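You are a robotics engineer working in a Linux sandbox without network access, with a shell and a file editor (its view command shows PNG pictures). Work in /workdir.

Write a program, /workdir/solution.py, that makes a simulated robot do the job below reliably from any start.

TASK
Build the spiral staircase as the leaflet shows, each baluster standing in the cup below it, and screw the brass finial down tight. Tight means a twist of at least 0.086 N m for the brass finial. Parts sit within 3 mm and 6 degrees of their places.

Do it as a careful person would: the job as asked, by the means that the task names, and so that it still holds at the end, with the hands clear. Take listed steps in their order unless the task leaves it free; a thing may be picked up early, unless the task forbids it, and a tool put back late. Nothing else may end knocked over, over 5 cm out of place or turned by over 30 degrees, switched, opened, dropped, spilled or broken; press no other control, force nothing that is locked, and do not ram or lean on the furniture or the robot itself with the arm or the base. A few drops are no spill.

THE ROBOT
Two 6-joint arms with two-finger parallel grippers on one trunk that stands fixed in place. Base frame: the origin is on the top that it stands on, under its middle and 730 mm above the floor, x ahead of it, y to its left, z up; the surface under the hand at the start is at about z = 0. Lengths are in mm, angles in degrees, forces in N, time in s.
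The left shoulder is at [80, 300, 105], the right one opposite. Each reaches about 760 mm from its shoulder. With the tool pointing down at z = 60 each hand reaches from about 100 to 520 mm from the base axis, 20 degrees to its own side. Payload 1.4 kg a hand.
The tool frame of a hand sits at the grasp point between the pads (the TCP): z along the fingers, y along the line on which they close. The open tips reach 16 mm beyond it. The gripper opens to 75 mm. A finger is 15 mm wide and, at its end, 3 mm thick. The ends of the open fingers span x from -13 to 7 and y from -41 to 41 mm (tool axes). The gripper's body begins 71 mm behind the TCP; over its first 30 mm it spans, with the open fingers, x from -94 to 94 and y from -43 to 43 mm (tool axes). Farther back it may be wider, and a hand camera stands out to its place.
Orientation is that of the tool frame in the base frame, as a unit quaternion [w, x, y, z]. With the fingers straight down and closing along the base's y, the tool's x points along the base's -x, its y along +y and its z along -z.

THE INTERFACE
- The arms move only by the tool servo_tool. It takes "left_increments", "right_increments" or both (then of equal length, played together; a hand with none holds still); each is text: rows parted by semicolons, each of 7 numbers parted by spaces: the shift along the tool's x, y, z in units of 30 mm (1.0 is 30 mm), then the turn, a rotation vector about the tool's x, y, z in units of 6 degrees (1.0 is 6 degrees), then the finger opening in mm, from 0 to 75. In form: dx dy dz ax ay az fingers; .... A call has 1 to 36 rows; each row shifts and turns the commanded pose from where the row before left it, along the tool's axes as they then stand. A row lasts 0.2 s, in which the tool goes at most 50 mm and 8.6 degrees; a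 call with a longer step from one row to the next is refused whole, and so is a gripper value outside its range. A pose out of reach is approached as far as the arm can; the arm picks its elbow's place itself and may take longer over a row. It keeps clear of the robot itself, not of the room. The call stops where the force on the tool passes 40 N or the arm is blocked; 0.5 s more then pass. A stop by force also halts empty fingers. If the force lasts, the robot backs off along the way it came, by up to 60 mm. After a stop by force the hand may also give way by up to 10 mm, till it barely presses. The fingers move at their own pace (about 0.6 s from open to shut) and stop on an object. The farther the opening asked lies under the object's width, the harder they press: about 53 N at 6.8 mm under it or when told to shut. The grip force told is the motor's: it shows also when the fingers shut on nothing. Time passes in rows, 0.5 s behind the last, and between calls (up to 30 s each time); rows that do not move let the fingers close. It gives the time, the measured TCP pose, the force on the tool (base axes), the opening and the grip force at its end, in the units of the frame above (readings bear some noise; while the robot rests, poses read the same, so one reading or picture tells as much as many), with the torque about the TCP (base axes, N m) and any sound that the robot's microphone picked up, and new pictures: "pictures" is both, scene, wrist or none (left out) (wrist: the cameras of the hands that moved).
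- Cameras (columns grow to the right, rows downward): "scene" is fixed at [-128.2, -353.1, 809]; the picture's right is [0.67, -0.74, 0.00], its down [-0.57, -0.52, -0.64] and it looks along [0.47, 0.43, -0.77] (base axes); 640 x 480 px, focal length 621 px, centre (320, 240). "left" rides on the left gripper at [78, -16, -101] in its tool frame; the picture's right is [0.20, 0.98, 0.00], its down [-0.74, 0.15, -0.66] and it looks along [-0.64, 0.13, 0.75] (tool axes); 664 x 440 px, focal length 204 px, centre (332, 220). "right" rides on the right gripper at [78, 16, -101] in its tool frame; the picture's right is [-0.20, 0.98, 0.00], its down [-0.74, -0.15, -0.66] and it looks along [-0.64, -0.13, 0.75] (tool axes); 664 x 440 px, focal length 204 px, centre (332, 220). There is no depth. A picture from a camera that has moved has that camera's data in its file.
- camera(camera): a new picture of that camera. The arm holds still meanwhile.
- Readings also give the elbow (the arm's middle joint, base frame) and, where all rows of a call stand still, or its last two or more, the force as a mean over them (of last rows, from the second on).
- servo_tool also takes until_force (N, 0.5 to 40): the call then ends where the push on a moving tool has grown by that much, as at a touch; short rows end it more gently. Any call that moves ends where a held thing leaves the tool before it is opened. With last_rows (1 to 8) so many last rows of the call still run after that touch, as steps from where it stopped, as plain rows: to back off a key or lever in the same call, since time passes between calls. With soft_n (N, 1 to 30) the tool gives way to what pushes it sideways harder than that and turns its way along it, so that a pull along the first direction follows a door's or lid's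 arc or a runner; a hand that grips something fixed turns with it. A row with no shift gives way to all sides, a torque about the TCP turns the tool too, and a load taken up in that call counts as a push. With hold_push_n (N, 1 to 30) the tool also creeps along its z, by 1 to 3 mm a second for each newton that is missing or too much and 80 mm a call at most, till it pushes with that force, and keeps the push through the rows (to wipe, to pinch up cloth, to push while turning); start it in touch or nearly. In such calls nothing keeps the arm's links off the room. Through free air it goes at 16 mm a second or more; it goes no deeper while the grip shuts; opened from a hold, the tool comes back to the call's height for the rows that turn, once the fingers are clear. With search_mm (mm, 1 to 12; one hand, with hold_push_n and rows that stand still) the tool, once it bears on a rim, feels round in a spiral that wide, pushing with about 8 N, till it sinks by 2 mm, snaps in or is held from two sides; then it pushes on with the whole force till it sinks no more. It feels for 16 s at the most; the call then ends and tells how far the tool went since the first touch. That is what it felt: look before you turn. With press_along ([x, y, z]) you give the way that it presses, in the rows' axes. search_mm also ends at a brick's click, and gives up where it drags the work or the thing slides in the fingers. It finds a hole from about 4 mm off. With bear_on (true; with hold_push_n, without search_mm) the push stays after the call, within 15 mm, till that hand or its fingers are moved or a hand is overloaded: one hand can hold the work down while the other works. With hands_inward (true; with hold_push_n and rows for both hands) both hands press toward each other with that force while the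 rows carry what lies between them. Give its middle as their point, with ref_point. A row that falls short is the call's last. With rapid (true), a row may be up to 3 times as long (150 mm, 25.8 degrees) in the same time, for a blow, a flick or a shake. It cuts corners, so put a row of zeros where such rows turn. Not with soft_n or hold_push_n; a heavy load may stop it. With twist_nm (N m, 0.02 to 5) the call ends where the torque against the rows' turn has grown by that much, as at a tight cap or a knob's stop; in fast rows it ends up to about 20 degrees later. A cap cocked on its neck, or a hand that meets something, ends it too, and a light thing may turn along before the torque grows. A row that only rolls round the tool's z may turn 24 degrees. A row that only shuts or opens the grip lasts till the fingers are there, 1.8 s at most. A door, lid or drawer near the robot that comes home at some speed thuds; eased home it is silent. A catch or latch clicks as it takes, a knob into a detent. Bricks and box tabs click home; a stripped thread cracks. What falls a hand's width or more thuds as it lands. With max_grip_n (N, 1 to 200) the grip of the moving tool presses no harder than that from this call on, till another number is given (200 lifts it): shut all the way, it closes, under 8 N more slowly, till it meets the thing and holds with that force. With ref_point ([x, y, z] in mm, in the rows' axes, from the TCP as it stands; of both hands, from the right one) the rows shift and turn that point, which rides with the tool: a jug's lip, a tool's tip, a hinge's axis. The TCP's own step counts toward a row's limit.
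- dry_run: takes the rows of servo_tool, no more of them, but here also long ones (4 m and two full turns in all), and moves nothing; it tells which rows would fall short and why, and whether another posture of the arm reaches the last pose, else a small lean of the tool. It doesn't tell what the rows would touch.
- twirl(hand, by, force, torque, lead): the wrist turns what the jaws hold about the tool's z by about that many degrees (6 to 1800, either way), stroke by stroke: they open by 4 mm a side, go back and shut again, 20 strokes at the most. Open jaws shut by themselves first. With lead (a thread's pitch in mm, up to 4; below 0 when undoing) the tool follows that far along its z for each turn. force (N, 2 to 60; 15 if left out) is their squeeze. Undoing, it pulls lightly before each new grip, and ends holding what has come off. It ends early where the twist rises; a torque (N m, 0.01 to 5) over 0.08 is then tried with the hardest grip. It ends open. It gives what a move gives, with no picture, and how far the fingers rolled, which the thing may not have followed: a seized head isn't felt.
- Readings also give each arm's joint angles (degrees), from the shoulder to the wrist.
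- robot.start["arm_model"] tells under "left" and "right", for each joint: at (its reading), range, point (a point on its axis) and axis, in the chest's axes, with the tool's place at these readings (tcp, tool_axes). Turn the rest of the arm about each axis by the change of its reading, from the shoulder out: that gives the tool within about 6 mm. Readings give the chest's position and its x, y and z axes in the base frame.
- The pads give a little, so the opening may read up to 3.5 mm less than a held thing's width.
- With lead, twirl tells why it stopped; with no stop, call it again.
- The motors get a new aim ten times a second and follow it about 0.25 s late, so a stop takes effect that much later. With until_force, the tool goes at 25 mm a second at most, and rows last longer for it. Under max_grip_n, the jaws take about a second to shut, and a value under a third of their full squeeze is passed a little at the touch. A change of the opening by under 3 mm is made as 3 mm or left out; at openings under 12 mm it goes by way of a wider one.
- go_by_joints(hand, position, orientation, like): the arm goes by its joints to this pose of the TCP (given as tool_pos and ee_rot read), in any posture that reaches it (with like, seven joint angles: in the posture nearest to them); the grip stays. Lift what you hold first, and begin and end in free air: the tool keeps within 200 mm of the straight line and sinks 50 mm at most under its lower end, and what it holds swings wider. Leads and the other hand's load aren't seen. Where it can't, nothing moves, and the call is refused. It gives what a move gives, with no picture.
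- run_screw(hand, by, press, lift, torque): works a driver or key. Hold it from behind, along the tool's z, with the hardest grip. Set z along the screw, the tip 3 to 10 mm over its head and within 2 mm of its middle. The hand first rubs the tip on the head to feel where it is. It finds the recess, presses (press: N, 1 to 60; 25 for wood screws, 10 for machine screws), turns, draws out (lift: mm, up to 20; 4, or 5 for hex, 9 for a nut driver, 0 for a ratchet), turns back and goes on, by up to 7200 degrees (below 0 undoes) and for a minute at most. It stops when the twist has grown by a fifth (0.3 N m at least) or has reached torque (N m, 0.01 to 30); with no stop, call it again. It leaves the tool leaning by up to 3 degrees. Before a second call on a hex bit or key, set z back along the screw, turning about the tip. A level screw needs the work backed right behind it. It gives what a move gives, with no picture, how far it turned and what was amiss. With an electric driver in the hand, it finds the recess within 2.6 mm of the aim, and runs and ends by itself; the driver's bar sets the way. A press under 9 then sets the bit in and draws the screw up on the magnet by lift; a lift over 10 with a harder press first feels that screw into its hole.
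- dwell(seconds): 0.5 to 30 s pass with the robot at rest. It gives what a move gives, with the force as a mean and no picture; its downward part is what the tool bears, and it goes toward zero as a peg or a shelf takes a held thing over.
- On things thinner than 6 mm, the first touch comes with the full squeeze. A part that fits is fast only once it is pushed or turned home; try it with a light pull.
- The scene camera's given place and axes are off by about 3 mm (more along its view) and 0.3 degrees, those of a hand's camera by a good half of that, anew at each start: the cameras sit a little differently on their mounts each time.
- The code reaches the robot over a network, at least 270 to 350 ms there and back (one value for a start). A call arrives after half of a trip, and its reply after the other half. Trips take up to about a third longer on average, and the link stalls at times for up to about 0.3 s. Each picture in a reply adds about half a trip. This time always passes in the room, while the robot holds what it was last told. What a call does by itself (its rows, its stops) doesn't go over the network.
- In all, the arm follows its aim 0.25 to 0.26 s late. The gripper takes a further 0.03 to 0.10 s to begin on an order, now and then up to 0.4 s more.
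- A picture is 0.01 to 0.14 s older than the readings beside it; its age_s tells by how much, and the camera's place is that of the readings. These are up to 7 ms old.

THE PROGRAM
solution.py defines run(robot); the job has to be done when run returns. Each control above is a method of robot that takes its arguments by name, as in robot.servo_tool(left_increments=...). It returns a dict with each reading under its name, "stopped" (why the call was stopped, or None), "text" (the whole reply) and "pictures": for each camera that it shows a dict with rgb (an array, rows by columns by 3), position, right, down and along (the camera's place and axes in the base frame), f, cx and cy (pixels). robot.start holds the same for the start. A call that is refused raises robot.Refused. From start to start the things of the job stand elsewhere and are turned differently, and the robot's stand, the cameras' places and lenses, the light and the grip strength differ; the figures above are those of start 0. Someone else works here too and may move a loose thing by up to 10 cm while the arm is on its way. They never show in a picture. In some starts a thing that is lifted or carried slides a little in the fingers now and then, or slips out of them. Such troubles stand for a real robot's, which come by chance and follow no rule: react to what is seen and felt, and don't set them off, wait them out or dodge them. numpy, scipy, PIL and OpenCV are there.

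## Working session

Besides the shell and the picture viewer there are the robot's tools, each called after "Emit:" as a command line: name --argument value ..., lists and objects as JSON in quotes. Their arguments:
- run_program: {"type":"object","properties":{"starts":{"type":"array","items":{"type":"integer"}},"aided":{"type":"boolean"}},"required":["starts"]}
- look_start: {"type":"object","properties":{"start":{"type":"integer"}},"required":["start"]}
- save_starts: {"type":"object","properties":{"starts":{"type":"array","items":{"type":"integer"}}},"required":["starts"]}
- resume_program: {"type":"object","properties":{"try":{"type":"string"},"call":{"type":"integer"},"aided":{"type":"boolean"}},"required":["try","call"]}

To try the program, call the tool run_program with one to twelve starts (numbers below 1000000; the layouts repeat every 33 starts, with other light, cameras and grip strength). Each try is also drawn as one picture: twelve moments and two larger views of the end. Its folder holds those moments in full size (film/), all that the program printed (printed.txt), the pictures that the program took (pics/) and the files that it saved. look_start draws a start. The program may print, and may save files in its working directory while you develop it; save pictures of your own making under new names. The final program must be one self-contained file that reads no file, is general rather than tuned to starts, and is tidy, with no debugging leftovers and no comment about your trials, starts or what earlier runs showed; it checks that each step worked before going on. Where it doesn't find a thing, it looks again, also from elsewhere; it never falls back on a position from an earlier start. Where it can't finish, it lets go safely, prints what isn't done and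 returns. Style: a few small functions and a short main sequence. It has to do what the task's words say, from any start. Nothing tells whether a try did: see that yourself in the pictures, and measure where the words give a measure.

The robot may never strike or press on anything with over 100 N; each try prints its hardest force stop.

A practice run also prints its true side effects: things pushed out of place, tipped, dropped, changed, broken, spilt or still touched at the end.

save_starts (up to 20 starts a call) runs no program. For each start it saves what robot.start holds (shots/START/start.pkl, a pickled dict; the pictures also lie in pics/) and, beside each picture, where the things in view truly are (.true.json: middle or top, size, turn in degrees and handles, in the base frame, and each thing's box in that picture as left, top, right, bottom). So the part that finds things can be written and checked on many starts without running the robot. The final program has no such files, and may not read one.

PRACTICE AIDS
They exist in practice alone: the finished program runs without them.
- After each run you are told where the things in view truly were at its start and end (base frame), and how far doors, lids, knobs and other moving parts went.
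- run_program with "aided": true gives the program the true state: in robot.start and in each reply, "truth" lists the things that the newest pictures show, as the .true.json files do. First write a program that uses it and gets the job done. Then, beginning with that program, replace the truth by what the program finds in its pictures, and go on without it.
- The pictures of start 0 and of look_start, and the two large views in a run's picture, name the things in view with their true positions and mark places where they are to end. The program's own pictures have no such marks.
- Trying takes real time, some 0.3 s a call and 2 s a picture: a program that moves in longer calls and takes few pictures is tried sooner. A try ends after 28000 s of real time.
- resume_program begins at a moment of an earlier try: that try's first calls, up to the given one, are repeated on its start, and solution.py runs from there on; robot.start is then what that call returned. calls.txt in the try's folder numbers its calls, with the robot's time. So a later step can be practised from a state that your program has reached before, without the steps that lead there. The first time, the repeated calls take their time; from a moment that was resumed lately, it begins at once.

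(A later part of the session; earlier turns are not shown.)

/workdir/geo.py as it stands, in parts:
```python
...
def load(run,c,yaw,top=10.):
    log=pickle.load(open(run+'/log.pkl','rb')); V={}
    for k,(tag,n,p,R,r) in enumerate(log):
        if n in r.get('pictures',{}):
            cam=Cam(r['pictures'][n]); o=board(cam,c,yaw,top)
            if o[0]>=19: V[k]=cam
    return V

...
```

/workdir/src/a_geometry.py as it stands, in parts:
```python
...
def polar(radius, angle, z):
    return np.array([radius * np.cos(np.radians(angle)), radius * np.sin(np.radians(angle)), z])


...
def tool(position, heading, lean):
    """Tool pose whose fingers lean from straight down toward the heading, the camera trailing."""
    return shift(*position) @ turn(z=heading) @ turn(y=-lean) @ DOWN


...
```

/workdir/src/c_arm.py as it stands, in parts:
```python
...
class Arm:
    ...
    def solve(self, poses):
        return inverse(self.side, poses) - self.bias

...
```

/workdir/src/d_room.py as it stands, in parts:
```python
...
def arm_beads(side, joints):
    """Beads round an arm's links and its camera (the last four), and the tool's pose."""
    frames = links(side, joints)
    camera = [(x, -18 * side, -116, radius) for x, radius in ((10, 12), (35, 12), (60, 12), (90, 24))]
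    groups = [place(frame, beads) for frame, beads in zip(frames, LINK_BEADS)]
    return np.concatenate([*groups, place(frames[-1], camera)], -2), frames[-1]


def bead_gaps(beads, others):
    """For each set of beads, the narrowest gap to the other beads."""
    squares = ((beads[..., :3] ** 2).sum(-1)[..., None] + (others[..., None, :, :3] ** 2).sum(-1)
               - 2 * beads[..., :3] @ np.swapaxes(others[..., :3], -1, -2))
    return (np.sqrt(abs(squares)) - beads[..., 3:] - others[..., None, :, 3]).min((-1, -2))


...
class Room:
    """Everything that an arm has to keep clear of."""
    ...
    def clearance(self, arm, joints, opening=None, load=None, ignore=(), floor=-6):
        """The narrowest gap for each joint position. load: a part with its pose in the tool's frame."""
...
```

```bash
cd /workdir; cat exp15.py; echo ------; cat tmp/dry.py; echo ------; cat dev.py; echo -----; cat mk.sh; echo ----; cat expbase.py
```

```text
def rise(arm):
    arm.anchor(); p=arm.pose()[:3,3]; out=bearing(p-arm.root)
    arm.follow(arm.line(tool([*p[:2],140],bearing(-arm.pose()[:3,0]),5))); arm.follow(arm.line(tool([*p[:2],270],out,38),25)); arm.follow(arm.line(tool(arm.root+polar(200,out,270),out,38),25))
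def shot(arm,tag):
    v=arm.look(); keep(tag,v,arm=arm.name,q=arm.reading(),aim=arm.aim.copy(),mount=arm.mount,seen=find_base(v)); return v
def board_views(room,arm,base,count):
    out=bearing(base[:3,3]-arm.root); rng=np.random.default_rng(0); P=[]
    for i in range(600):
        H=tool([0,0,0],out+rng.uniform(-70,70),rng.uniform(0,50)); ray=turn(x=rng.uniform(-25,25))@turn(y=-rng.uniform(8,22))
        P.append(shift(*base[:3,3]-place(H,arm.mount[:3,3]+ray[:3,2]*rng.uniform(170,400 if arm.side>0 else 460)))@H)
    Q=arm.solve(P); Q=Q[room.clearance(arm,Q,floor=70)>20]; got=[arm.aim]
    for i in range(min(count,len(Q))): got.append(Q[np.argmax(norm(Q[:,None]-np.array(got),axis=2).min(1))])
    return sorted(got[1:],key=lambda q:q[0])
def test(robot):
    room=Room(robot); L,R=room.arms; T=robot.start['truth']
    t=things(T,'base')[0]; base=shift(*t['centre'][:2],DECK)@turn(z=t['yaw']); room.parts=[Part(BOARD,base)]
    y0=round((t['centre'][1]-120)/100)*100+120; s=things(T,'sleeve'); x0,y0=s[0]['centre'][:2] if s else (242,y0)
    room.walls=[[(0,-1,0,y0+345)],[(-1,0,.2,x0+283),(0,-1,0,y0-150),(0,0,1,-275)],[(0,1,0,-(y0-330)),(0,0,1,-160)],[(-1,0,0,x0+283),(0,1,0,-(y0-330))]]
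    rise(L); rise(R)
    for arm,azs,z,lean in ((L,(-70,-35,0,35,70),165,3),(R,(-10,25,60),220,22)):
        for az in azs:
            q=arm.solve(tool(arm.root+polar(170,az,z),az,lean))
            if room.clearance(arm,q)[0]>10: room.travel(arm,q); shot(arm,'sweep')
        if arm is R: keep('scene',View(robot.camera(camera='scene')['pictures']['scene']))
        for q in board_views(room,arm,base,12 if arm is L else 5):
            try: room.travel(arm,q); shot(arm,'cal')
            except Trouble as e: print(e)
        room.travel(arm,arm.solve(tool(arm.root+polar(190,0,250),0,35)))
    print(len(LOG),sum(e.get('seen') is not None for e in LOG))
------
# offline reach check: perfect arm, start pictures returned for every look
import sys,pickle,json; sys.path.insert(0,'.')
G={}; exec(compile(open('solution.py').read(),'solution.py','exec'),G); np=G['np']
class R:
    Refused=Exception
    def __init__(s):
        s.start=pickle.load(open('shots/%s/start.pkl'%sys.argv[1],'rb')); s.start['truth']=json.load(open('shots/%s/pics/000_scene.true.json'%sys.argv[1])); s.start['stopped']=None
    def __getattr__(s,k): return lambda **kw: s.start
A=G['Arm']; r0=A.reading
A.reading=lambda s:s.aim if hasattr(s,'aim') else r0(s)
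f0=A.follow
def follow(s,path,**k):
    m=G['slack'](np.array(path)).min()
    if m<1: print('SLACK',m,np.array(path)[-1])
    P=G['forward'](s.side,[s.aim,*path])
    for d in np.linalg.inv(P[:-1])@P[1:]: assert np.linalg.norm(d[:3,3])<50 and np.linalg.norm(G['rotation'](d))<8.6,'row too long'
    return f0(s,path,**k)
A.follow=follow
G['find_base']=lambda v:None; G['track_base']=lambda v,B:(B,0); G['fit_part']=lambda v,s,p,*a,**k:(p,1.); G['calibrate']=lambda a,s,b:(b,0)
G['print']=lambda *a,**k:None
G['test'](G['Rec'](R())); print('ok')
------
import sys,glob,pickle,json,time
from PIL import Image
for _f in sorted(glob.glob('/workdir/src/[a-y]_*.py')): exec(compile(open(_f).read(),_f,'exec'))
np.set_printoptions(precision=2,suppress=True,linewidth=180)
def truth(s): 
    return json.load(open(f'/workdir/shots/{s}/pics/000_scene.true.json'))['things']
def tile(view,marks,S=400,box=None,label='',pad=1.25,gamma=.7):
    "marks: list of (world points or pixels, colour)"
    U=[(view.project(m) if m.shape[-1]==3 else m,c) for m,c in marks]
    if box is None:
        u=U[0][0]; lo,hi=np.clip(u.min(0),0,None),np.minimum(u.max(0),view.rgb.shape[1::-1]); w=max((hi-lo).max(),10)*pad+6; o=(lo+hi)/2-w/2
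    else: o=np.array(box[:2],float); w=box[2]
    z=S/w
    im=cv2.warpAffine(view.rgb,np.array([[z,0,-o[0]*z],[0,z,-o[1]*z]]),(S,S),flags=cv2.INTER_CUBIC)/255.
    im=np.ascontiguousarray((np.clip(im/max(np.percentile(im,99),.1),0,1)**gamma*255).astype('uint8'))
    for u,c in U:
        if c is not None:
            for p in np.clip((u-o)*z,-99,9999): cv2.circle(im,(int(round(p[0])),int(round(p[1]))),1,c,-1)
    if view.focal<300: im=np.ascontiguousarray(im[::-1,::-1])
    cv2.putText(im,str(label),(4,14),0,.5,(0,0,255),1); return im
def sheet(tiles,cols=4,name='/workdir/tmp/a.png'):
    tiles=list(tiles); cols=min(cols,len(tiles))
    while len(tiles)%cols: tiles.append(tiles[0]*0)
    Image.fromarray(np.vstack([np.hstack(tiles[i:i+cols]) for i in range(0,len(tiles),cols)])).save(name)
def contour(view,shape,pose,others=()): return place(pose,outline(view.eye,shape,pose,[*others,*view.hand])[0])
RED=(255,0,0); CYAN=(0,255,255); YEL=(255,255,0)
def logs(run):
    L=pickle.load(open(glob.glob('/workdir/runs/%s*'%run)[0]+'/log.pkl','rb'))
    for e in L:
        if 'pic' in e: e['view']=View(e['pic'],e['pose'],[(hand_solids(e['op']),e['hand'])] if 'hand' in e else ())
    return L
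def ortho(view,x0=-100,x1=750,y0=-400,y1=850,res=1.,z=0):
    X,Y=np.meshgrid(np.arange(x1,x0,-res),np.arange(y1,y0,-res),indexing='ij'); P=np.dstack([X,Y,0*X+z]); u=view.project(P)
    im=sample(view.rgb,u); im[((P-view.eye)@view.pose[:3,2]<10)]=0; im=np.ascontiguousarray(im.astype('uint8'))
    for x in range(int(np.ceil(x0/100))*100,x1,100): cv2.line(im,(0,int((x1-x)/res)),(9999,int((x1-x)/res)),(0,255,255),1); cv2.putText(im,str(x),(2,int((x1-x)/res)-2),0,.4,(255,0,0),1)
    for y in range(int(np.ceil(y0/100))*100,y1,100): cv2.line(im,(int((y1-y)/res),0),(int((y1-y)/res),9999),(0,255,255),1); cv2.putText(im,str(y),(int((y1-y)/res)+2,12),0,.4,(255,0,0),1)
    return im
-----
#!/bin/sh
cd /workdir; cat src/[a-z]_*.py "$@" > solution.py
----
def setup(robot,right=True):
    L,R=Arm(robot,'left'),Arm(robot,'right')
    t=things(robot.start['truth'],'base')[0]; base=shift(*t['centre'][:2],DECK)@turn(z=t['yaw']); S=[]
    for arm in (L,R)[:1+right]:
        arm.anchor(); p=arm.pose()[:3,3]; root=np.array([60,300*arm.side,0]); out=bearing(p-root)
        arm.follow(arm.line(tool([*p[:2],140],0,5))); arm.follow(arm.line(tool([*p[:2],270],out,38),25))
        out=bearing(base[:3,3]-root); d=norm((base[:3,3]-root)[:2])
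        for back,side,z,head,lean in ((150,0,230,0,25),(130,-50,190,-10,20),(130,50,190,10,20),(130,0,260,0,36)):
            arm.settle(arm.swing(arm.solve(tool(root+polar(d-back,out,z)+polar(side,out+90,0),out+head,lean))))
            v=arm.look(); B=find_base(v); keep('cal',v)
            if B is not None:
                if B[:3,0]@base[:3,0]<0: B=B@turn(z=180)
                S.append((arm,arm.reading(),inv(v.pose)@B))
        arm.follow(arm.swing(arm.solve(tool([230,300*arm.side,250],0,35))))
    est,err=calibrate([L,R],S,base); print('base',est[:2,3],bearing(est[:3,0]),'true',base[:2,3],'err',err,'\nbias',L.bias,R.bias)
    return L,R,est
def gap(v,shape,pose,base,tag,oth=()):
    "part in the pole's frame as seen by one view"
    T,s2=fit_part(v,shape,pose,[4,4,4,1,1,1],10,oth)
    B,n=track_base(v,base); B=B if n>=12 else base
    top=B@shift(z=POLE); o=[*oth,(shape,T)]
    P,s0=fit_part(v,TIP,B,[4,4,4,.01,.01,.01],10,o)
    P,s1=fit_part(v,[Solid(SPINDLE[0].corners-[0,0,POLE],BRASS)],P@shift(z=POLE),[3,3,2,.4,.4,.01],0,o); keep(tag,v,P=P@shift(z=-POLE),T=T,T0=pose,B=B)
    rel=shift(*-P[:3,3])@T; rel=turn(*-np.cross([0,0,1],P[:3,2])*57.3)@rel; u=unit(P[:3,3]-v.eye); n_=unit(np.cross(u,[0,0,1]))
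    print('  ',tag,'n',n,'share %.2f %.2f %.2f'%(s0,s1,s2),'d',rel[:3,3],'lat %.2f tilt %.2f'%(rel[:3,3]@n_,rel[:3,2]@n_*57.3),'pole',P[:3,3]-place(base,[0,0,POLE]))
    return rel,n_
def fuse(E):
    N=np.array([n[:2] for _,n in E]); d=np.linalg.solve(N,[r[:3,3]@n for r,n in E]); a=np.linalg.solve(N,[r[:3,2]@n for r,n in E])
    return np.r_[d,E[1][0][2,3]],np.degrees([-a[1],a[0],0])
def finial_search(v,c,shape=None,tilt=93):
    shape=shape or FINIAL; best=[]
    for yaw in range(0,360,15):
        T=shift(*c)@turn(z=yaw)@turn(y=tilt)@shift(z=-17); pts,nr,col=outline(v.eye,shape,T,v.hand)
        if len(pts)<10: continue
        T=slide(v,T,pts,nr,col,12); best.append((edge_support(v,*image_normals(v,T,pts,nr),col).mean(),yaw,T))
    best.sort(key=lambda b:-b[0]); return fit_part(v,shape,best[0][2],[3,3,3,2,2,8])
ROD=[post((0,0,0),2.7,-110,0,BRASS)]
def sight(v,shape,pose,hand,op,base,tag,rod=ROD):
    whole=shape+[Solid(place(inv(pose)@hand,s.corners)) for s in hand_solids(op)]
    own=v.hand
    if norm(v.hand[0][1][:3,3]-hand[:3,3])<1: v.hand=()
    T,s2=fit_part(v,whole,pose,[4,4,4,1,1,1],12); o=[(whole,T)]
    P,s1=fit_part(v,rod,base@shift(z=POLE),[4,4,1,.4,.4,.01],10,o); v.hand=own; keep(tag,v,P=P,T=T,T0=pose,B=base,other=hand)
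    n=unit(np.cross(P[:3,3]-v.eye,P[:3,2])); d=(T[:3,3]-v.eye)@n*norm(P[:3,3]-v.eye)/norm(T[:3,3]-v.eye)
    print('  ',tag,'share %.2f %.2f'%(s1,s2),'lat %.2f tilt %.1f'%(d,T[:3,2]@n*57.3),'pole',P[:3,3]-place(base,[0,0,POLE]),'part',T[:3,3]-pose[:3,3])
    return dict(n=n,d=d,tilt=T[:3,2]@n,T=T,P=P,whole=whole)
def fuse2(l,r):
    d,a=np.linalg.solve([l['n'][:2],r['n'][:2]],[[l['d'],l['tilt']],[r['d'],r['tilt']]]).T
    return np.r_[d,0],np.degrees([-a[1],a[0],0])
def observer(R,P,direction,dist,aside=40,lean=50):
    H=tool([0,0,0],direction-aside,lean); return shift(*(P-polar(dist,direction,-15)-(H@R.mount)[:3,3]))@H
def restore(robot,st):
    A=[]
    for name,(b,m,aim,op) in zip(('left','right'),st):
        a=Arm.__new__(Arm); a.robot,a.name,a.side,a.reply=robot,name,1 if name=='left' else -1,robot.start
        a.bias,a.mount,a.aim,a.opening=np.array(b),np.array(m),np.array(aim),op; A.append(a)
    return A
def state(robot,L,R,**k):
    LOG.append(dict(tag='state',arms=[(a.bias,a.mount,a.aim,a.opening) for a in (L,R)],n=robot.n,**k)); print('calls',robot.n)
```

```bash
cd /workdir; cat exp7.py; echo ------; cat exp14.py; echo ------; cat shots/0/pics/*scene*.true.json | head -c 3500; ls shots/0/pics
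```

```text
def test(robot):
    L,R,base=setup(robot)
    part=shift(355.6,-2.7,5)@turn(z=-90)
    G=tool(polar(REACH,-3.5,62),78,40)   # tool in the tread frame
    L.opening=30
    L.follow(L.swing(L.solve(tool([250,40,240],-30,35)))); L.settle(L.swing(L.solve(shift(z=70)@part@G)))
    for h,reach in ((30,18),(0,6)):
        v=L.look(); part,sh=fit_part(v,TREAD,part,[4,4,4,.5,.5,2],reach); keep('pick',v,T=part); print('part',part[:3,3],rotation(part),sh)
        L.settle(L.line(shift(z=h)@part@G))
    held=inv(L.pose())@part
    print('err',(L.pose()-L.goal())[:3,3],'width',L.grip(0,40))
    L.tremble(L.line(shift(z=25)@L.goal(),2.5)); L.follow(L.line(shift(z=70)@L.goal()))
    v=L.look(); T,sh=fit_part(v,TREAD,L.pose()@held,[3,3,3,.5,.5,1],6); keep('held',v,T=T); held=inv(L.pose())@T
    print('in hand',(G@held)[:3,3],rotation(G@held),sh,L.width())
    top=lambda h,a=-106: shift(*base[:2,3],DECK+POLE+h)@turn(z=a)
    L.follow(L.swing(L.solve(shift(-50,-30,15)@top(10)@inv(held)))); L.settle(L.line(top(12)@inv(held)))
    R.settle(R.swing(R.solve(tool([345,-110,235],15,45))))
    both=lambda tag:fuse([gap(a.look(),TREAD,L.pose()@held,base,tag+a.name[0],[(hand_solids(3),L.pose())] if a is R else []) for a in (L,R)])
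    for h in (5,4,4,4):
        d,tilt=both('top'); print('d',d,'tilt',tilt,'lag',(L.pose()-L.goal())[:3,3])
        if norm(d[:2])<.7 and d[2]<6: break
        L.settle([L.solve(shift(*([0,0,h]-d))@about((L.pose()@held)[:3,3],turn(*-tilt))@L.pose())])
    L.tremble(L.line(shift(z=-d[2]-9)@L.goal(),1.)); lag=(L.pose()-L.goal())[:3,3]; print('lag',lag,L.reply['left_contact_force'])
    print(both('on'))
    if lag[2]>4: return
    R.follow(R.swing(R.solve(tool([310,-140,220],25,35))))
    def state(tag):
        print(tag,'lag',(L.pose()-L.goal())[:3,3],L.reply['left_contact_force'],L.width(),[(t['centre'],t['yaw'],t['tilt']) for t in things(robot.truth,'base')])
        for a in (R,L):
            v=a.look(); B,n=track_base(v,base); T,sh=fit_part(v,TREAD,L.pose()@held,[3,3,3,1,1,1],8,[(hand_solids(3),L.pose())]); keep(tag+a.name[0],v,T=T,B=B)
            print('  ',a.name,n,'base',(inv(base)@B)[:3,3],rotation(inv(base)@B),'tread',(inv(B)@T)[:3,3],rotation(inv(B)@T),round(sh,2))
        return inv(B)@T
    for i in range(3):
        L.tremble(L.line(shift(z=-50)@L.goal(),4.)); rel=state('down')
    axis=(L.goal()@held)[:3,3]; g=L.goal(); a=-75-bearing(rel[:3,0]); dz=rel[2,3]-8
    L.tremble(list(L.solve([shift(z=-dz*t)@about(axis,turn(z=a*t))@g for t in np.linspace(0,1,25)[1:]]))); rel=state('turned')
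    L.settle([L.solve(about(axis,turn(z=-75-bearing(rel[:3,0])))@shift(z=6-rel[2,3])@L.goal())]); rel=state('aimed')
    L.tremble(L.line(shift(z=-rel[2,3]-2)@L.goal(),1.)); rel=state('seated')
    L.grip(20); L.follow(L.line(L.goal()@shift(z=-50))); v=L.look(); B,n=track_base(v,base); T,sh=fit_part(v,TREAD,B@turn(z=-75),[2,2,2,1,1,2],4); keep('free',v,T=T)
    print('free',n,(inv(B)@T)[:3,3],rotation(inv(B)@T),sh)
------
def test(robot):
    L,R=restore(robot,ST['arms']); base,held,axis=ST['base'],ST['held'],ST['axis']+[2,2,0]; out=bearing(ST['base'][:3,3]-[60,300,0])
    def tell(tag,pic=False):
        r=L.reply
        if pic: v=R.look(); print('     ',[(t['centre'][:2],t['yaw']) for n in ('finial','base') for t in things(robot.truth,n)])
        print(tag,'lag',(L.pose()-L.goal())[:3,3],'%.1f'%rotation(L.pose()@inv(L.goal()))[2],'t',r['left_ft_torque'],r['left_contact_force'])
    at=lambda a,z: shift(axis[0],axis[1],z)@turn(z=out+a)@tool([0,0,10],0,75)@shift(z=-7)
    arc=lambda a,b,z: list(L.solve([at(x,z) for x in np.linspace(a,b,int(abs(a-b)/5)+2)[1:]])); a=-57
    def ahead(path):
        d=np.gradient(np.array([L.aim,*path]),axis=0)[1:]; return list(path+np.clip(d/.3,-1,1)*FRICTION*.8)
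    L.aim=L.solve(at(-57,206)); axis=axis+[1,1,0]
    for f in (0,200,20):
        L.settle(arc(a,2,211)); a=2
        if f: L.grip(0,f)
        for i in range(3):
            L.follow(ahead(np.array(arc(a,a-15,209)))); a-=15; tell('grip %d %d'%(f,a),i==2)
        L.grip(34)
    for f,tw in ((0,.05),(200,.09),(200,.15),(200,.3)):
        L.settle(arc(a,2,211)); a=2
        if f: L.grip(0,f)
        L.follow(ahead(np.array(arc(a,-43,209))),twist_nm=tw); a=wrap(bearing(L.pose()[:3,2])-out); tell('tw %d %.2f %d'%(f,tw,a),True)
        L.grip(34); L.anchor()
------
{"time_s": 0.0, "things": [{"name": "tiled stair base", "centre": [373.0, 125.0, 109.0], "size": [156.0, 156.0, 218.0], "yaw": -83.0, "tilt": 0, "foot_top_z": [0.0, 218.0], "box": [246, 130, 374, 281]}, {"name": "stair tread", "centre": [270.0, -32.0, 42.0], "size": [77.0, 65.0, 73.0], "yaw": -90.0, "tilt": 0, "foot_top_z": [5.0, 78.0], "box": [318, 299, 369, 333]}, {"name": "stair tread", "centre": [245.0, -138.0, 38.0], "size": [77.0, 65.0, 73.0], "yaw": -1.0, "tilt": 18, "foot_top_z": [-8.0, 85.0], "box": [374, 328, 415, 398]}, {"name": "stair tread", "centre": [362.0, -32.0, 42.0], "size": [77.0, 65.0, 73.0], "yaw": -90.0, "tilt": 0, "foot_top_z": [5.0, 78.0], "box": [357, 263, 406, 295]}, {"name": "stair tread", "centre": [110.0, -76.0, 35.0], "size": [77.0, 65.0, 73.0], "yaw": 100.0, "tilt": 17, "foot_top_z": [-11.0, 80.0], "box": [261, 366, 321, 419]}, {"name": "stair tread", "centre": [454.0, -32.0, 42.0], "size": [77.0, 65.0, 73.0], "yaw": -90.0, "tilt": 0, "foot_top_z": [5.0, 78.0], "box": [392, 229, 440, 261]}, {"name": "stair tread", "centre": [606.0, -128.0, 35.0], "size": [77.0, 65.0, 73.0], "yaw": 47.0, "tilt": 17, "foot_top_z": [-11.0, 80.0], "box": [494, 183, 531, 228]}, {"name": "stair tread", "centre":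 [419.0, 306.0, 36.0], "size": [77.0, 65.0, 73.0], "yaw": -98.0, "tilt": 23, "foot_top_z": [-11.0, 83.0], "box": [234, 142, 274, 179]}, {"name": "stair landing", "centre": [109.0, 94.0, 33.0], "size": [77.0, 94.0, 73.0], "yaw": 107.0, "tilt": 11, "foot_top_z": [-12.0, 78.0], "box": [176, 289, 238, 369]}, {"name": "pole sleeve", "centre": [242.0, 120.0, 33.0], "size": [13.0, 13.0, 56.0], "yaw": -90.0, "tilt": 0, "foot_top_z": [5.0, 61.0], "box": [250, 250, 262, 279]}, {"name": "newel post", "centre": [242.0, 70.0, 39.0], "size": [9.0, 9.0, 68.0], "yaw": -90.0, "tilt": 0, "foot_top_z": [5.0, 73.0], "box": [274, 265, 282, 291]}, {"name": "brass finial", "centre": [240.0, 227.0, 12.0], "size": [18.0, 18.0, 34.0], "yaw": -90.0, "tilt": 115, "foot_top_z": [-4.0, 27.0], "box": [201, 228, 220, 248]}, {"name": "glazed side panel", "centre": [433.0, -294.0, 45.0], "size": [140.0, 4.0, 80.0], "yaw": -90.0, "tilt": 0, "foot_top_z": [5.0, 85.0], "box": [524, 293, 615, 379]}, {"name": "glazed side panel", "centre": [471.0, -294.0, 45.0], "size": [140.0, 4.0, 80.0], "yaw": -90.0, "tilt": 0, "foot_top_z": [5.0, 85.0], "box": [526, 291, 628, 358]}, {"name": "glazed roof panel", "centre": [352.0, -282.0, 9.0], "size": [164.0, 62.0, 17.0], "yaw": -90.0, "tilt": 0, "foot_top_z": [0.0, 17.0], "box": [452, 347, 578, 436]}, {"name": "glazed roof panel", "centre": [260.0, -282.0, 9.0], "size": [164.0, 62.0, 17.0], "yaw": -90.0, "tilt": 0, "foot_top_z": [0.0, 17.0], "box": [414, 375, 544, 480]}]}000_left.json
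000_left.png
000_left.true.json
000_right.json
000_right.png
000_right.true.json
000_scene.json
000_scene.png
000_scene.true.json
```

View /workdir/start0/pics/000_scene.png

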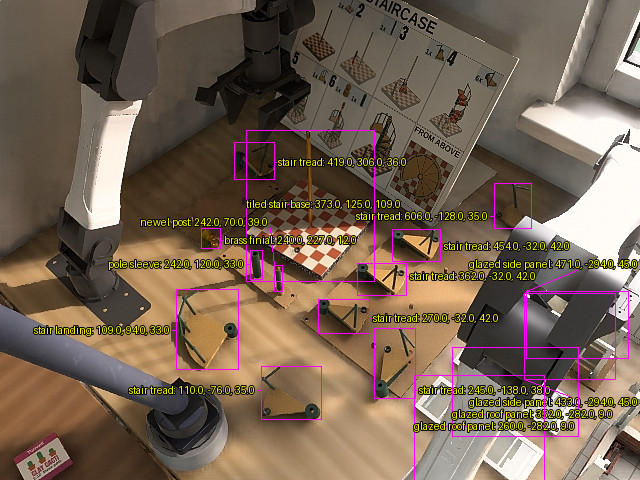

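```bash
cd /workdir; cat > tmp/t.py <<'E'
exec(open('dev.py').read())
class R: start=pickle.load(open('shots/0/start.pkl','rb'))
room=Room(R); L,Rr=room.arms
for arm in room.arms:
  for r,z,lean in ((190,250,35),(170,160,10),(170,240,30),(240,240,30),(170,320,45),(170,250,70),(240,250,70),(200,270,38),(130,200,20)):
    q=arm.solve(tool(arm.root+polar(r,0,z),0,lean)); b,p=arm_beads(arm.side,q)
    print(arm.name,r,z,lean,q,room.clearance(arm,q),bead_gaps(b[15:],b[:6]))
E
python3 tmp/t.py; ./mk.sh exp15.py; for s in 0 1 7 26; do python3 tmp/dry.py $s 2>&1 | tail -3; done
```

```text
left 190 250 35 [ -0.   -31.92 101.14  75.77  90.     0.  ] [67.69] 67.69018513679535
left 170 160 10 [ -0.   -21.09 112.73  78.36  90.     0.  ] [36.55] 36.54833598342533
left 170 240 30 [ -0.   -32.21 101.78  80.42  90.     0.  ] [55.29] 55.28767780289664
left 240 240 30 [ -0.   -19.07  95.55  73.51  90.     0.  ] [81.55] 81.55497677919999
left 170 320 45 [ -0.   -33.79  86.33  82.45  90.     0.  ] [63.73] 63.725730770368585
left 170 250 70 [ -0.   -68.47 129.35  49.12  90.     0.  ] [26.22] 26.21904492715933
left 240 250 70 [ -0.   -54.55 131.08  33.47  90.     0.  ] [53.53] 53.53251012141328
left 200 270 38 [ -0.   -30.34  96.59  75.75  90.     0.  ] [73.82] 73.8228007394691
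left 130 200 20 [ -0.   -35.29 110.55  84.74  90.     0.  ] [31.39] 31.390836675578683
right 190 250 35 [  0.   -31.92 101.14  75.77  90.    -0.  ] [56.25] 67.69018513679535
right 170 160 10 [  0.   -21.09 112.73  78.36  90.    -0.  ] [36.55] 36.54833598342533
right 170 240 30 [  0.   -32.21 101.78  80.42  90.    -0.  ] [55.29] 55.28767780289664
right 240 240 30 [  0.   -19.07  95.55  73.51  90.    -0.  ] [67.73] 81.55497677919999
right 170 320 45 [  0.   -33.79  86.33  82.45  90.    -0.  ] [53.66] 63.725730770368585
right 170 250 70 [  0.   -68.47 129.35  49.12  90.    -0.  ] [26.22] 26.21904492715933
right 240 250 70 [  0.   -54.55 131.08  33.47  90.    -0.  ] [53.53] 53.53251012141328
right 200 270 38 [  0.   -30.34  96.59  75.75  90.    -0.  ] [54.7] 73.8228007394691
right 130 200 20 [  0.   -35.29 110.55  84.74  90.    -0.  ] [31.39] 31.390836675578683
  File "solution.py", line 691, in travel
    raise Trouble(f"the {arm.name} arm finds no free way")
Trouble: the right arm finds no free way
  File "solution.py", line 691, in travel
    raise Trouble(f"the {arm.name} arm finds no free way")
Trouble: the right arm finds no free way
  File "solution.py", line 691, in travel
    raise Trouble(f"the {arm.name} arm finds no free way")
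Trouble: the right arm finds no free way
  File "solution.py", line 691, in travel
    raise Trouble(f"the {arm.name} arm finds no free way")
Trouble: the right arm finds no free way
```

```bash
cd /workdir; sed -i 's/\[(0,1,0,-(y0-330)),(0,0,1,-160)\]/[(0,1,0,-(y0-330)),(0,0,1,-160),(-1,0,0,170)]/; s/Q=Q\[room.clearance(arm,Q,floor=70)>20\]/Q=Q[(room.clearance(arm,Q,floor=70)>20)\&(slack(Q)>4)]/' exp15.py;  ./mk.sh exp15.py; for s in 0 1 7 26; do python3 tmp/dry.py $s 2>&1 | tail -3; done; python3 - <<'E'
import json
for s in range(33):
    T=json.load(open(f'/workdir/shots/{s}/pics/000_scene.true.json'))['things']
    b=[t for t in T if 'base' in t['name']][0]; sl=[t for t in T if 'sleeve' in t['name']]
    print(s,b['centre'][:2],b['yaw'],sl[0]['centre'][:2] if sl else None,[ (t['name'][6:7],int(t['centre'][0]),int(t['centre'][1]),t['tilt']) for t in T if 'tread' in t['name'] or 'landing' in t['name']])
E
```

```text
ok
ok
ok
ok
0 [373.0, 125.0] -83.0 [242.0, 120.0] [('t', 270, -32, 0), ('t', 245, -138, 18), ('t', 362, -32, 0), ('t', 110, -76, 17), ('t', 454, -32, 0), ('t', 606, -128, 17), ('t', 419, 306, 23), ('l', 109, 94, 11)]
1 [376.0, 416.0] 90.0 [242.0, 420.0] [('t', 270, 268, 0), ('t', 144, 606, 17), ('t', 365, 283, 17), ('t', 142, 222, 17), ('t', 454, 268, 0), ('t', 460, 154, 0), ('t', 111, 435, 17), ('l', 369, 568, 0)]
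2 [359.0, 420.0] -83.0 [242.0, 420.0] [('t', 222, 257, 12), ('t', 97, 486, 17), ('t', 362, 268, 0), ('t', 324, 153, 17), ('t', 454, 268, 0), ('t', 603, 175, 17), ('t', 181, 683, 17), ('l', 397, 666, 11)]
3 [386.0, 533.0] -70.0 [242.0, 520.0] [('t', 270, 368, 0), ('t', 73, 457, 17), ('t', 134, 578, 17), ('t', 275, 257, 0), ('t', 454, 376, 17), ('t', 454, 271, 0), ('t', 182, 796, 17), ('l', 415, 705, 7)]
4 [354.0, 216.0] -97.0 [242.0, 220.0] [('t', 170, 255, 17), ('t', 171, 152, 17), ('t', 362, 68, 0), ('t', 362, -29, 0), ('t', 454, 68, 0), ('t', 515, -44, 18), ('t', 156, 414, 17), ('l', 429, 437, 6)]
5 [400.0, 507.0] -88.0 [242.0, 520.0] [('t', 127, 424, 17), ('t', 210, 266, 18), ('t', 362, 368, 0), ('t', 362, 271, 0), ('t', 318, 727, 18), ('t', 575, 228, 17), ('t', 164, 551, 17), ('l', 451, 679, 11)]
6 [366.0, 136.0] -89.0 None [('t', 134, 27, 17), ('t', 293, -140, 17), ('t', 362, -32, 0), ('t', 429, -126, 17), ('t', 454, -32, 0), ('t', 635, -66, 17), ('t', 209, 182, 18), ('l', 369, 325, 11)]
7 [396.0, 115.0] -91.0 [242.0, 120.0] [('t', 225, 12, 24), ('t', 136, 125, 17), ('t', 362, -32, 0), ('t', 240, -137, 22), ('t', 454, -32, 0), ('t', 463, -123, 17), ('t', 224, 306, 5), ('l', 438, 273, 11)]
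8 [390.0, 130.0] -77.0 [242.0, 120.0] [('t', 134, 39, 17), ('t', 270, -129, 0), ('t', 362, -32, 0), ('t', 388, -152, 0), ('t', 448, -34, 17), ('t', 600, -146, 17), ('t', 129, 194, 17), ('l', 369, 348, 15)]
9 [376.0, 112.0] -98.0 [242.0, 120.0] [('t', 270, -32, 0), ('t', 171, 71, 17), ('t', 362, -32, 0), ('t', 376, -147, 0), ('t', 454, -32, 0), ('t', 585, -184, 17), ('t', 153, 190, 17), ('l', 235, 326, 5)]
10 [413.0, 134.0] -88.0 [242.0, 120.0] [('t', 142, 95, 17), ('t', 236, -108, 12), ('t', 234, 208, 12), ('t', 362, -129, 0), ('t', 454, -32, 0), ('t', 478, -136, 0), ('t', 338, 403, 17), ('l', 441, 346, 11)]
11 [398.0, 123.0] -69.0 [242.0, 120.0] [('t', 168, 41, 17), ('t', 270, -129, 0), ('t', 362, -32, 0), ('t', 362, -129, 0), ('t', 614, -154, 17), ('t', 454, -129, 0), ('t', 143, 173, 17), ('l', 437, 294, 11)]
12 [407.0, 122.0] -175.0 [242.0, 120.0] [('t', 147, 116, 17), ('t', 270, -129, 0), ('t', 166, -141, 17), ('t', 586, -109, 17), ('t', 454, -32, 0), ('t', 454, -129, 0), ('t', 212, 265, 17), ('l', 447, 280, 12)]
13 [379.0, 104.0] -93.0 [242.0, 120.0] [('t', 255, -114, 4), ('t', 167, -17, 17), ('t', 362, -32, 0), ('t', 362, -129, 0), ('t', 454, -32, 0), ('t', 450, -135, 17), ('t', 200, 296, 18), ('l', 438, 272, 6)]
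14 [389.0, 121.0] -90.0 [242.0, 120.0] [('t', 270, -32, 0), ('t', 270, -129, 0), ('t', 99, -85, 17), ('t', 362, -129, 0), ('t', 379, -36, 17), ('t', 469, -140, 17), ('t', 169, 199, 17), ('l', 280, 277, 11)]
15 [412.0, 124.0] -93.0 [242.0, 120.0] [('t', 268, -13, 19), ('t', 270, -129, 0), ('t', 163, -20, 17), ('t', 362, -129, 0), ('t', 454, -32, 0), ('t', 454, -129, 0), ('t', 155, 194, 17), ('l', 415, 336, 13)]
16 [393.0, 116.0] -82.0 [242.0, 120.0] [('t', 270, -32, 0), ('t', 209, -138, 16), ('t', 362, -32, 0), ('t', 473, -153, 2), ('t', 106, 112, 17), ('t', 444, -36, 19), ('t', 229, 328, 9), ('l', 369, 293, 10)]
17 [366.0, 165.0] -89.0 [242.0, 170.0] [('t', 204, 18, 18), ('t', 270, -79, 0), ('t', 362, 18, 0), ('t', 362, -79, 0), ('t', 454, 18, 0), ('t', 454, -79, 0), ('l', 437, 410, 11)]
18 [402.0, 122.0] -3.0 [242.0, 120.0] [('t', 270, -32, 0), ('t', 270, -129, 0), ('t', 157, 100, 17), ('t', 367, -27, 17), ('t', 98, -20, 17), ('t', 500, -102, 19), ('t', 282, 375, 17), ('l', 235, 254, 15)]
19 [408.0, 125.0] -81.0 [242.0, 120.0] [('t', 146, 104, 17), ('t', 260, -135, 18), ('t', 348, -20, 17), ('t', 362, -129, 0), ('t', 454, -32, 0), ('t', 483, -140, 14), ('t', 253, 353, 17), ('l', 428, 283, 11)]
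20 [389.0, 128.0] -93.0 [242.0, 120.0] [('t', 214, 21, 17), ('t', 262, -101, 9), ('t', 109, 181, 17), ('t', 364, -146, 17), ('t', 454, -32, 0), ('t', 484, -141, 14), ('t', 278, 338, 16), ('l', 448, 294, 14)]
21 [393.0, 122.0] -103.0 [242.0, 120.0] [('t', 270, -32, 0), ('t', 287, -140, 0), ('t', 597, -146, 17), ('t', 134, -123, 17), ('t', 149, 70, 17), ('t', 399, -136, 0), ('l', 416, 283, 15)]
22 [360.0, 107.0] -84.0 [242.0, 120.0] [('t', 127, 111, 17), ('t', 170, -100, 17), ('t', 362, -32, 0), ('t', 362, -129, 0), ('t', 454, -32, 0), ('t', 454, -129, 0), ('t', 345, 261, 17), ('l', 453, 258, 11)]
23 [405.0, 135.0] 173.0 [242.0, 120.0] [('t', 270, -32, 0), ('t', 270, -129, 0), ('t', 362, -32, 0), ('t', 590, -83, 17), ('t', 157, -38, 17), ('t', 425, -139, 17), ('t', 221, 384, 17), ('l', 424, 339, 11)]
24 [354.0, 100.0] -89.0 [242.0, 120.0] [('t', 259, -46, 17), ('t', 82, -100, 17), ('t', 362, -32, 0), ('t', 144, 83, 17), ('t', 454, -32, 0), ('t', 454, -129, 0), ('t', 227, 336, 18), ('l', 445, 333, 11)]
25 [357.0, 325.0] 180.0 None [('t', 155, 149, 17), ('t', 270, 71, 0), ('t', 362, 168, 0), ('t', 149, 386, 17), ('t', 454, 168, 0), ('t', 530, 18, 17), ('t', 294, 582, 17), ('l', 456, 517, 11)]
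26 [304.0, 113.0] -167.0 [192.0, 120.0] [('t', 220, -32, 0), ('t', 153, -132, 17), ('t', 102, 5, 17), ('t', 303, -116, 0), ('t', 404, -32, 0), ('t', 424, -140, 17), ('t', 399, 297, 17), ('l', 66, 143, 11)]
27 [360.0, 329.0] -83.0 [242.0, 320.0] [('t', 270, 168, 0), ('t', 154, 135, 17), ('t', 362, 168, 0), ('t', 300, 63, 0), ('t', 454, 168, 0), ('t', 454, 71, 0), ('t', 124, 470, 17), ('l', 445, 524, 11)]
28 [418.0, 139.0] 86.0 [242.0, 120.0] [('t', 156, -23, 17), ('t', 176, -120, 17), ('t', 119, 86, 17), ('t', 306, -130, 17), ('t', 297, -15, 0), ('t', 559, -114, 17), ('t', 224, 284, 9), ('l', 349, 347, 6)]
29 [376.0, 129.0] -89.0 [242.0, 120.0] [('t', 270, -32, 0), ('t', 136, -48, 17), ('t', 152, 152, 17), ('t', 362, -129, 0), ('t', 457, -24, 17), ('t', 485, -150, 2), ('t', 254, 293, 0), ('l', 440, 280, 11)]
30 [348.0, 243.0] -87.0 [242.0, 220.0] [('t', 296, 72, 3), ('t', 270, -29, 0), ('t', 120, 194, 17), ('t', 362, -29, 0), ('t', 454, 68, 0), ('t', 551, -86, 17), ('t', 152, 413, 17), ('l', 312, 416, 11)]
31 [392.0, 116.0] -101.0 [242.0, 120.0] [('t', 318, 301, 17), ('t', 153, 110, 17), ('t', 110, 29, 17), ('t', 153, -112, 17), ('t', 454, -32, 0), ('t', 602, -111, 17), ('t', 193, 292, 18), ('l', 447, 308, 11)]
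32 [398.0, 315.0] -94.0 [242.0, 320.0] [('t', 256, 160, 18), ('t', 146, 63, 17), ('t', 147, 188, 17), ('t', 362, 71, 0), ('t', 454, 168, 0), ('t', 543, 0, 17), ('t', 151, 441, 17), ('l', 435, 545, 11)]
```

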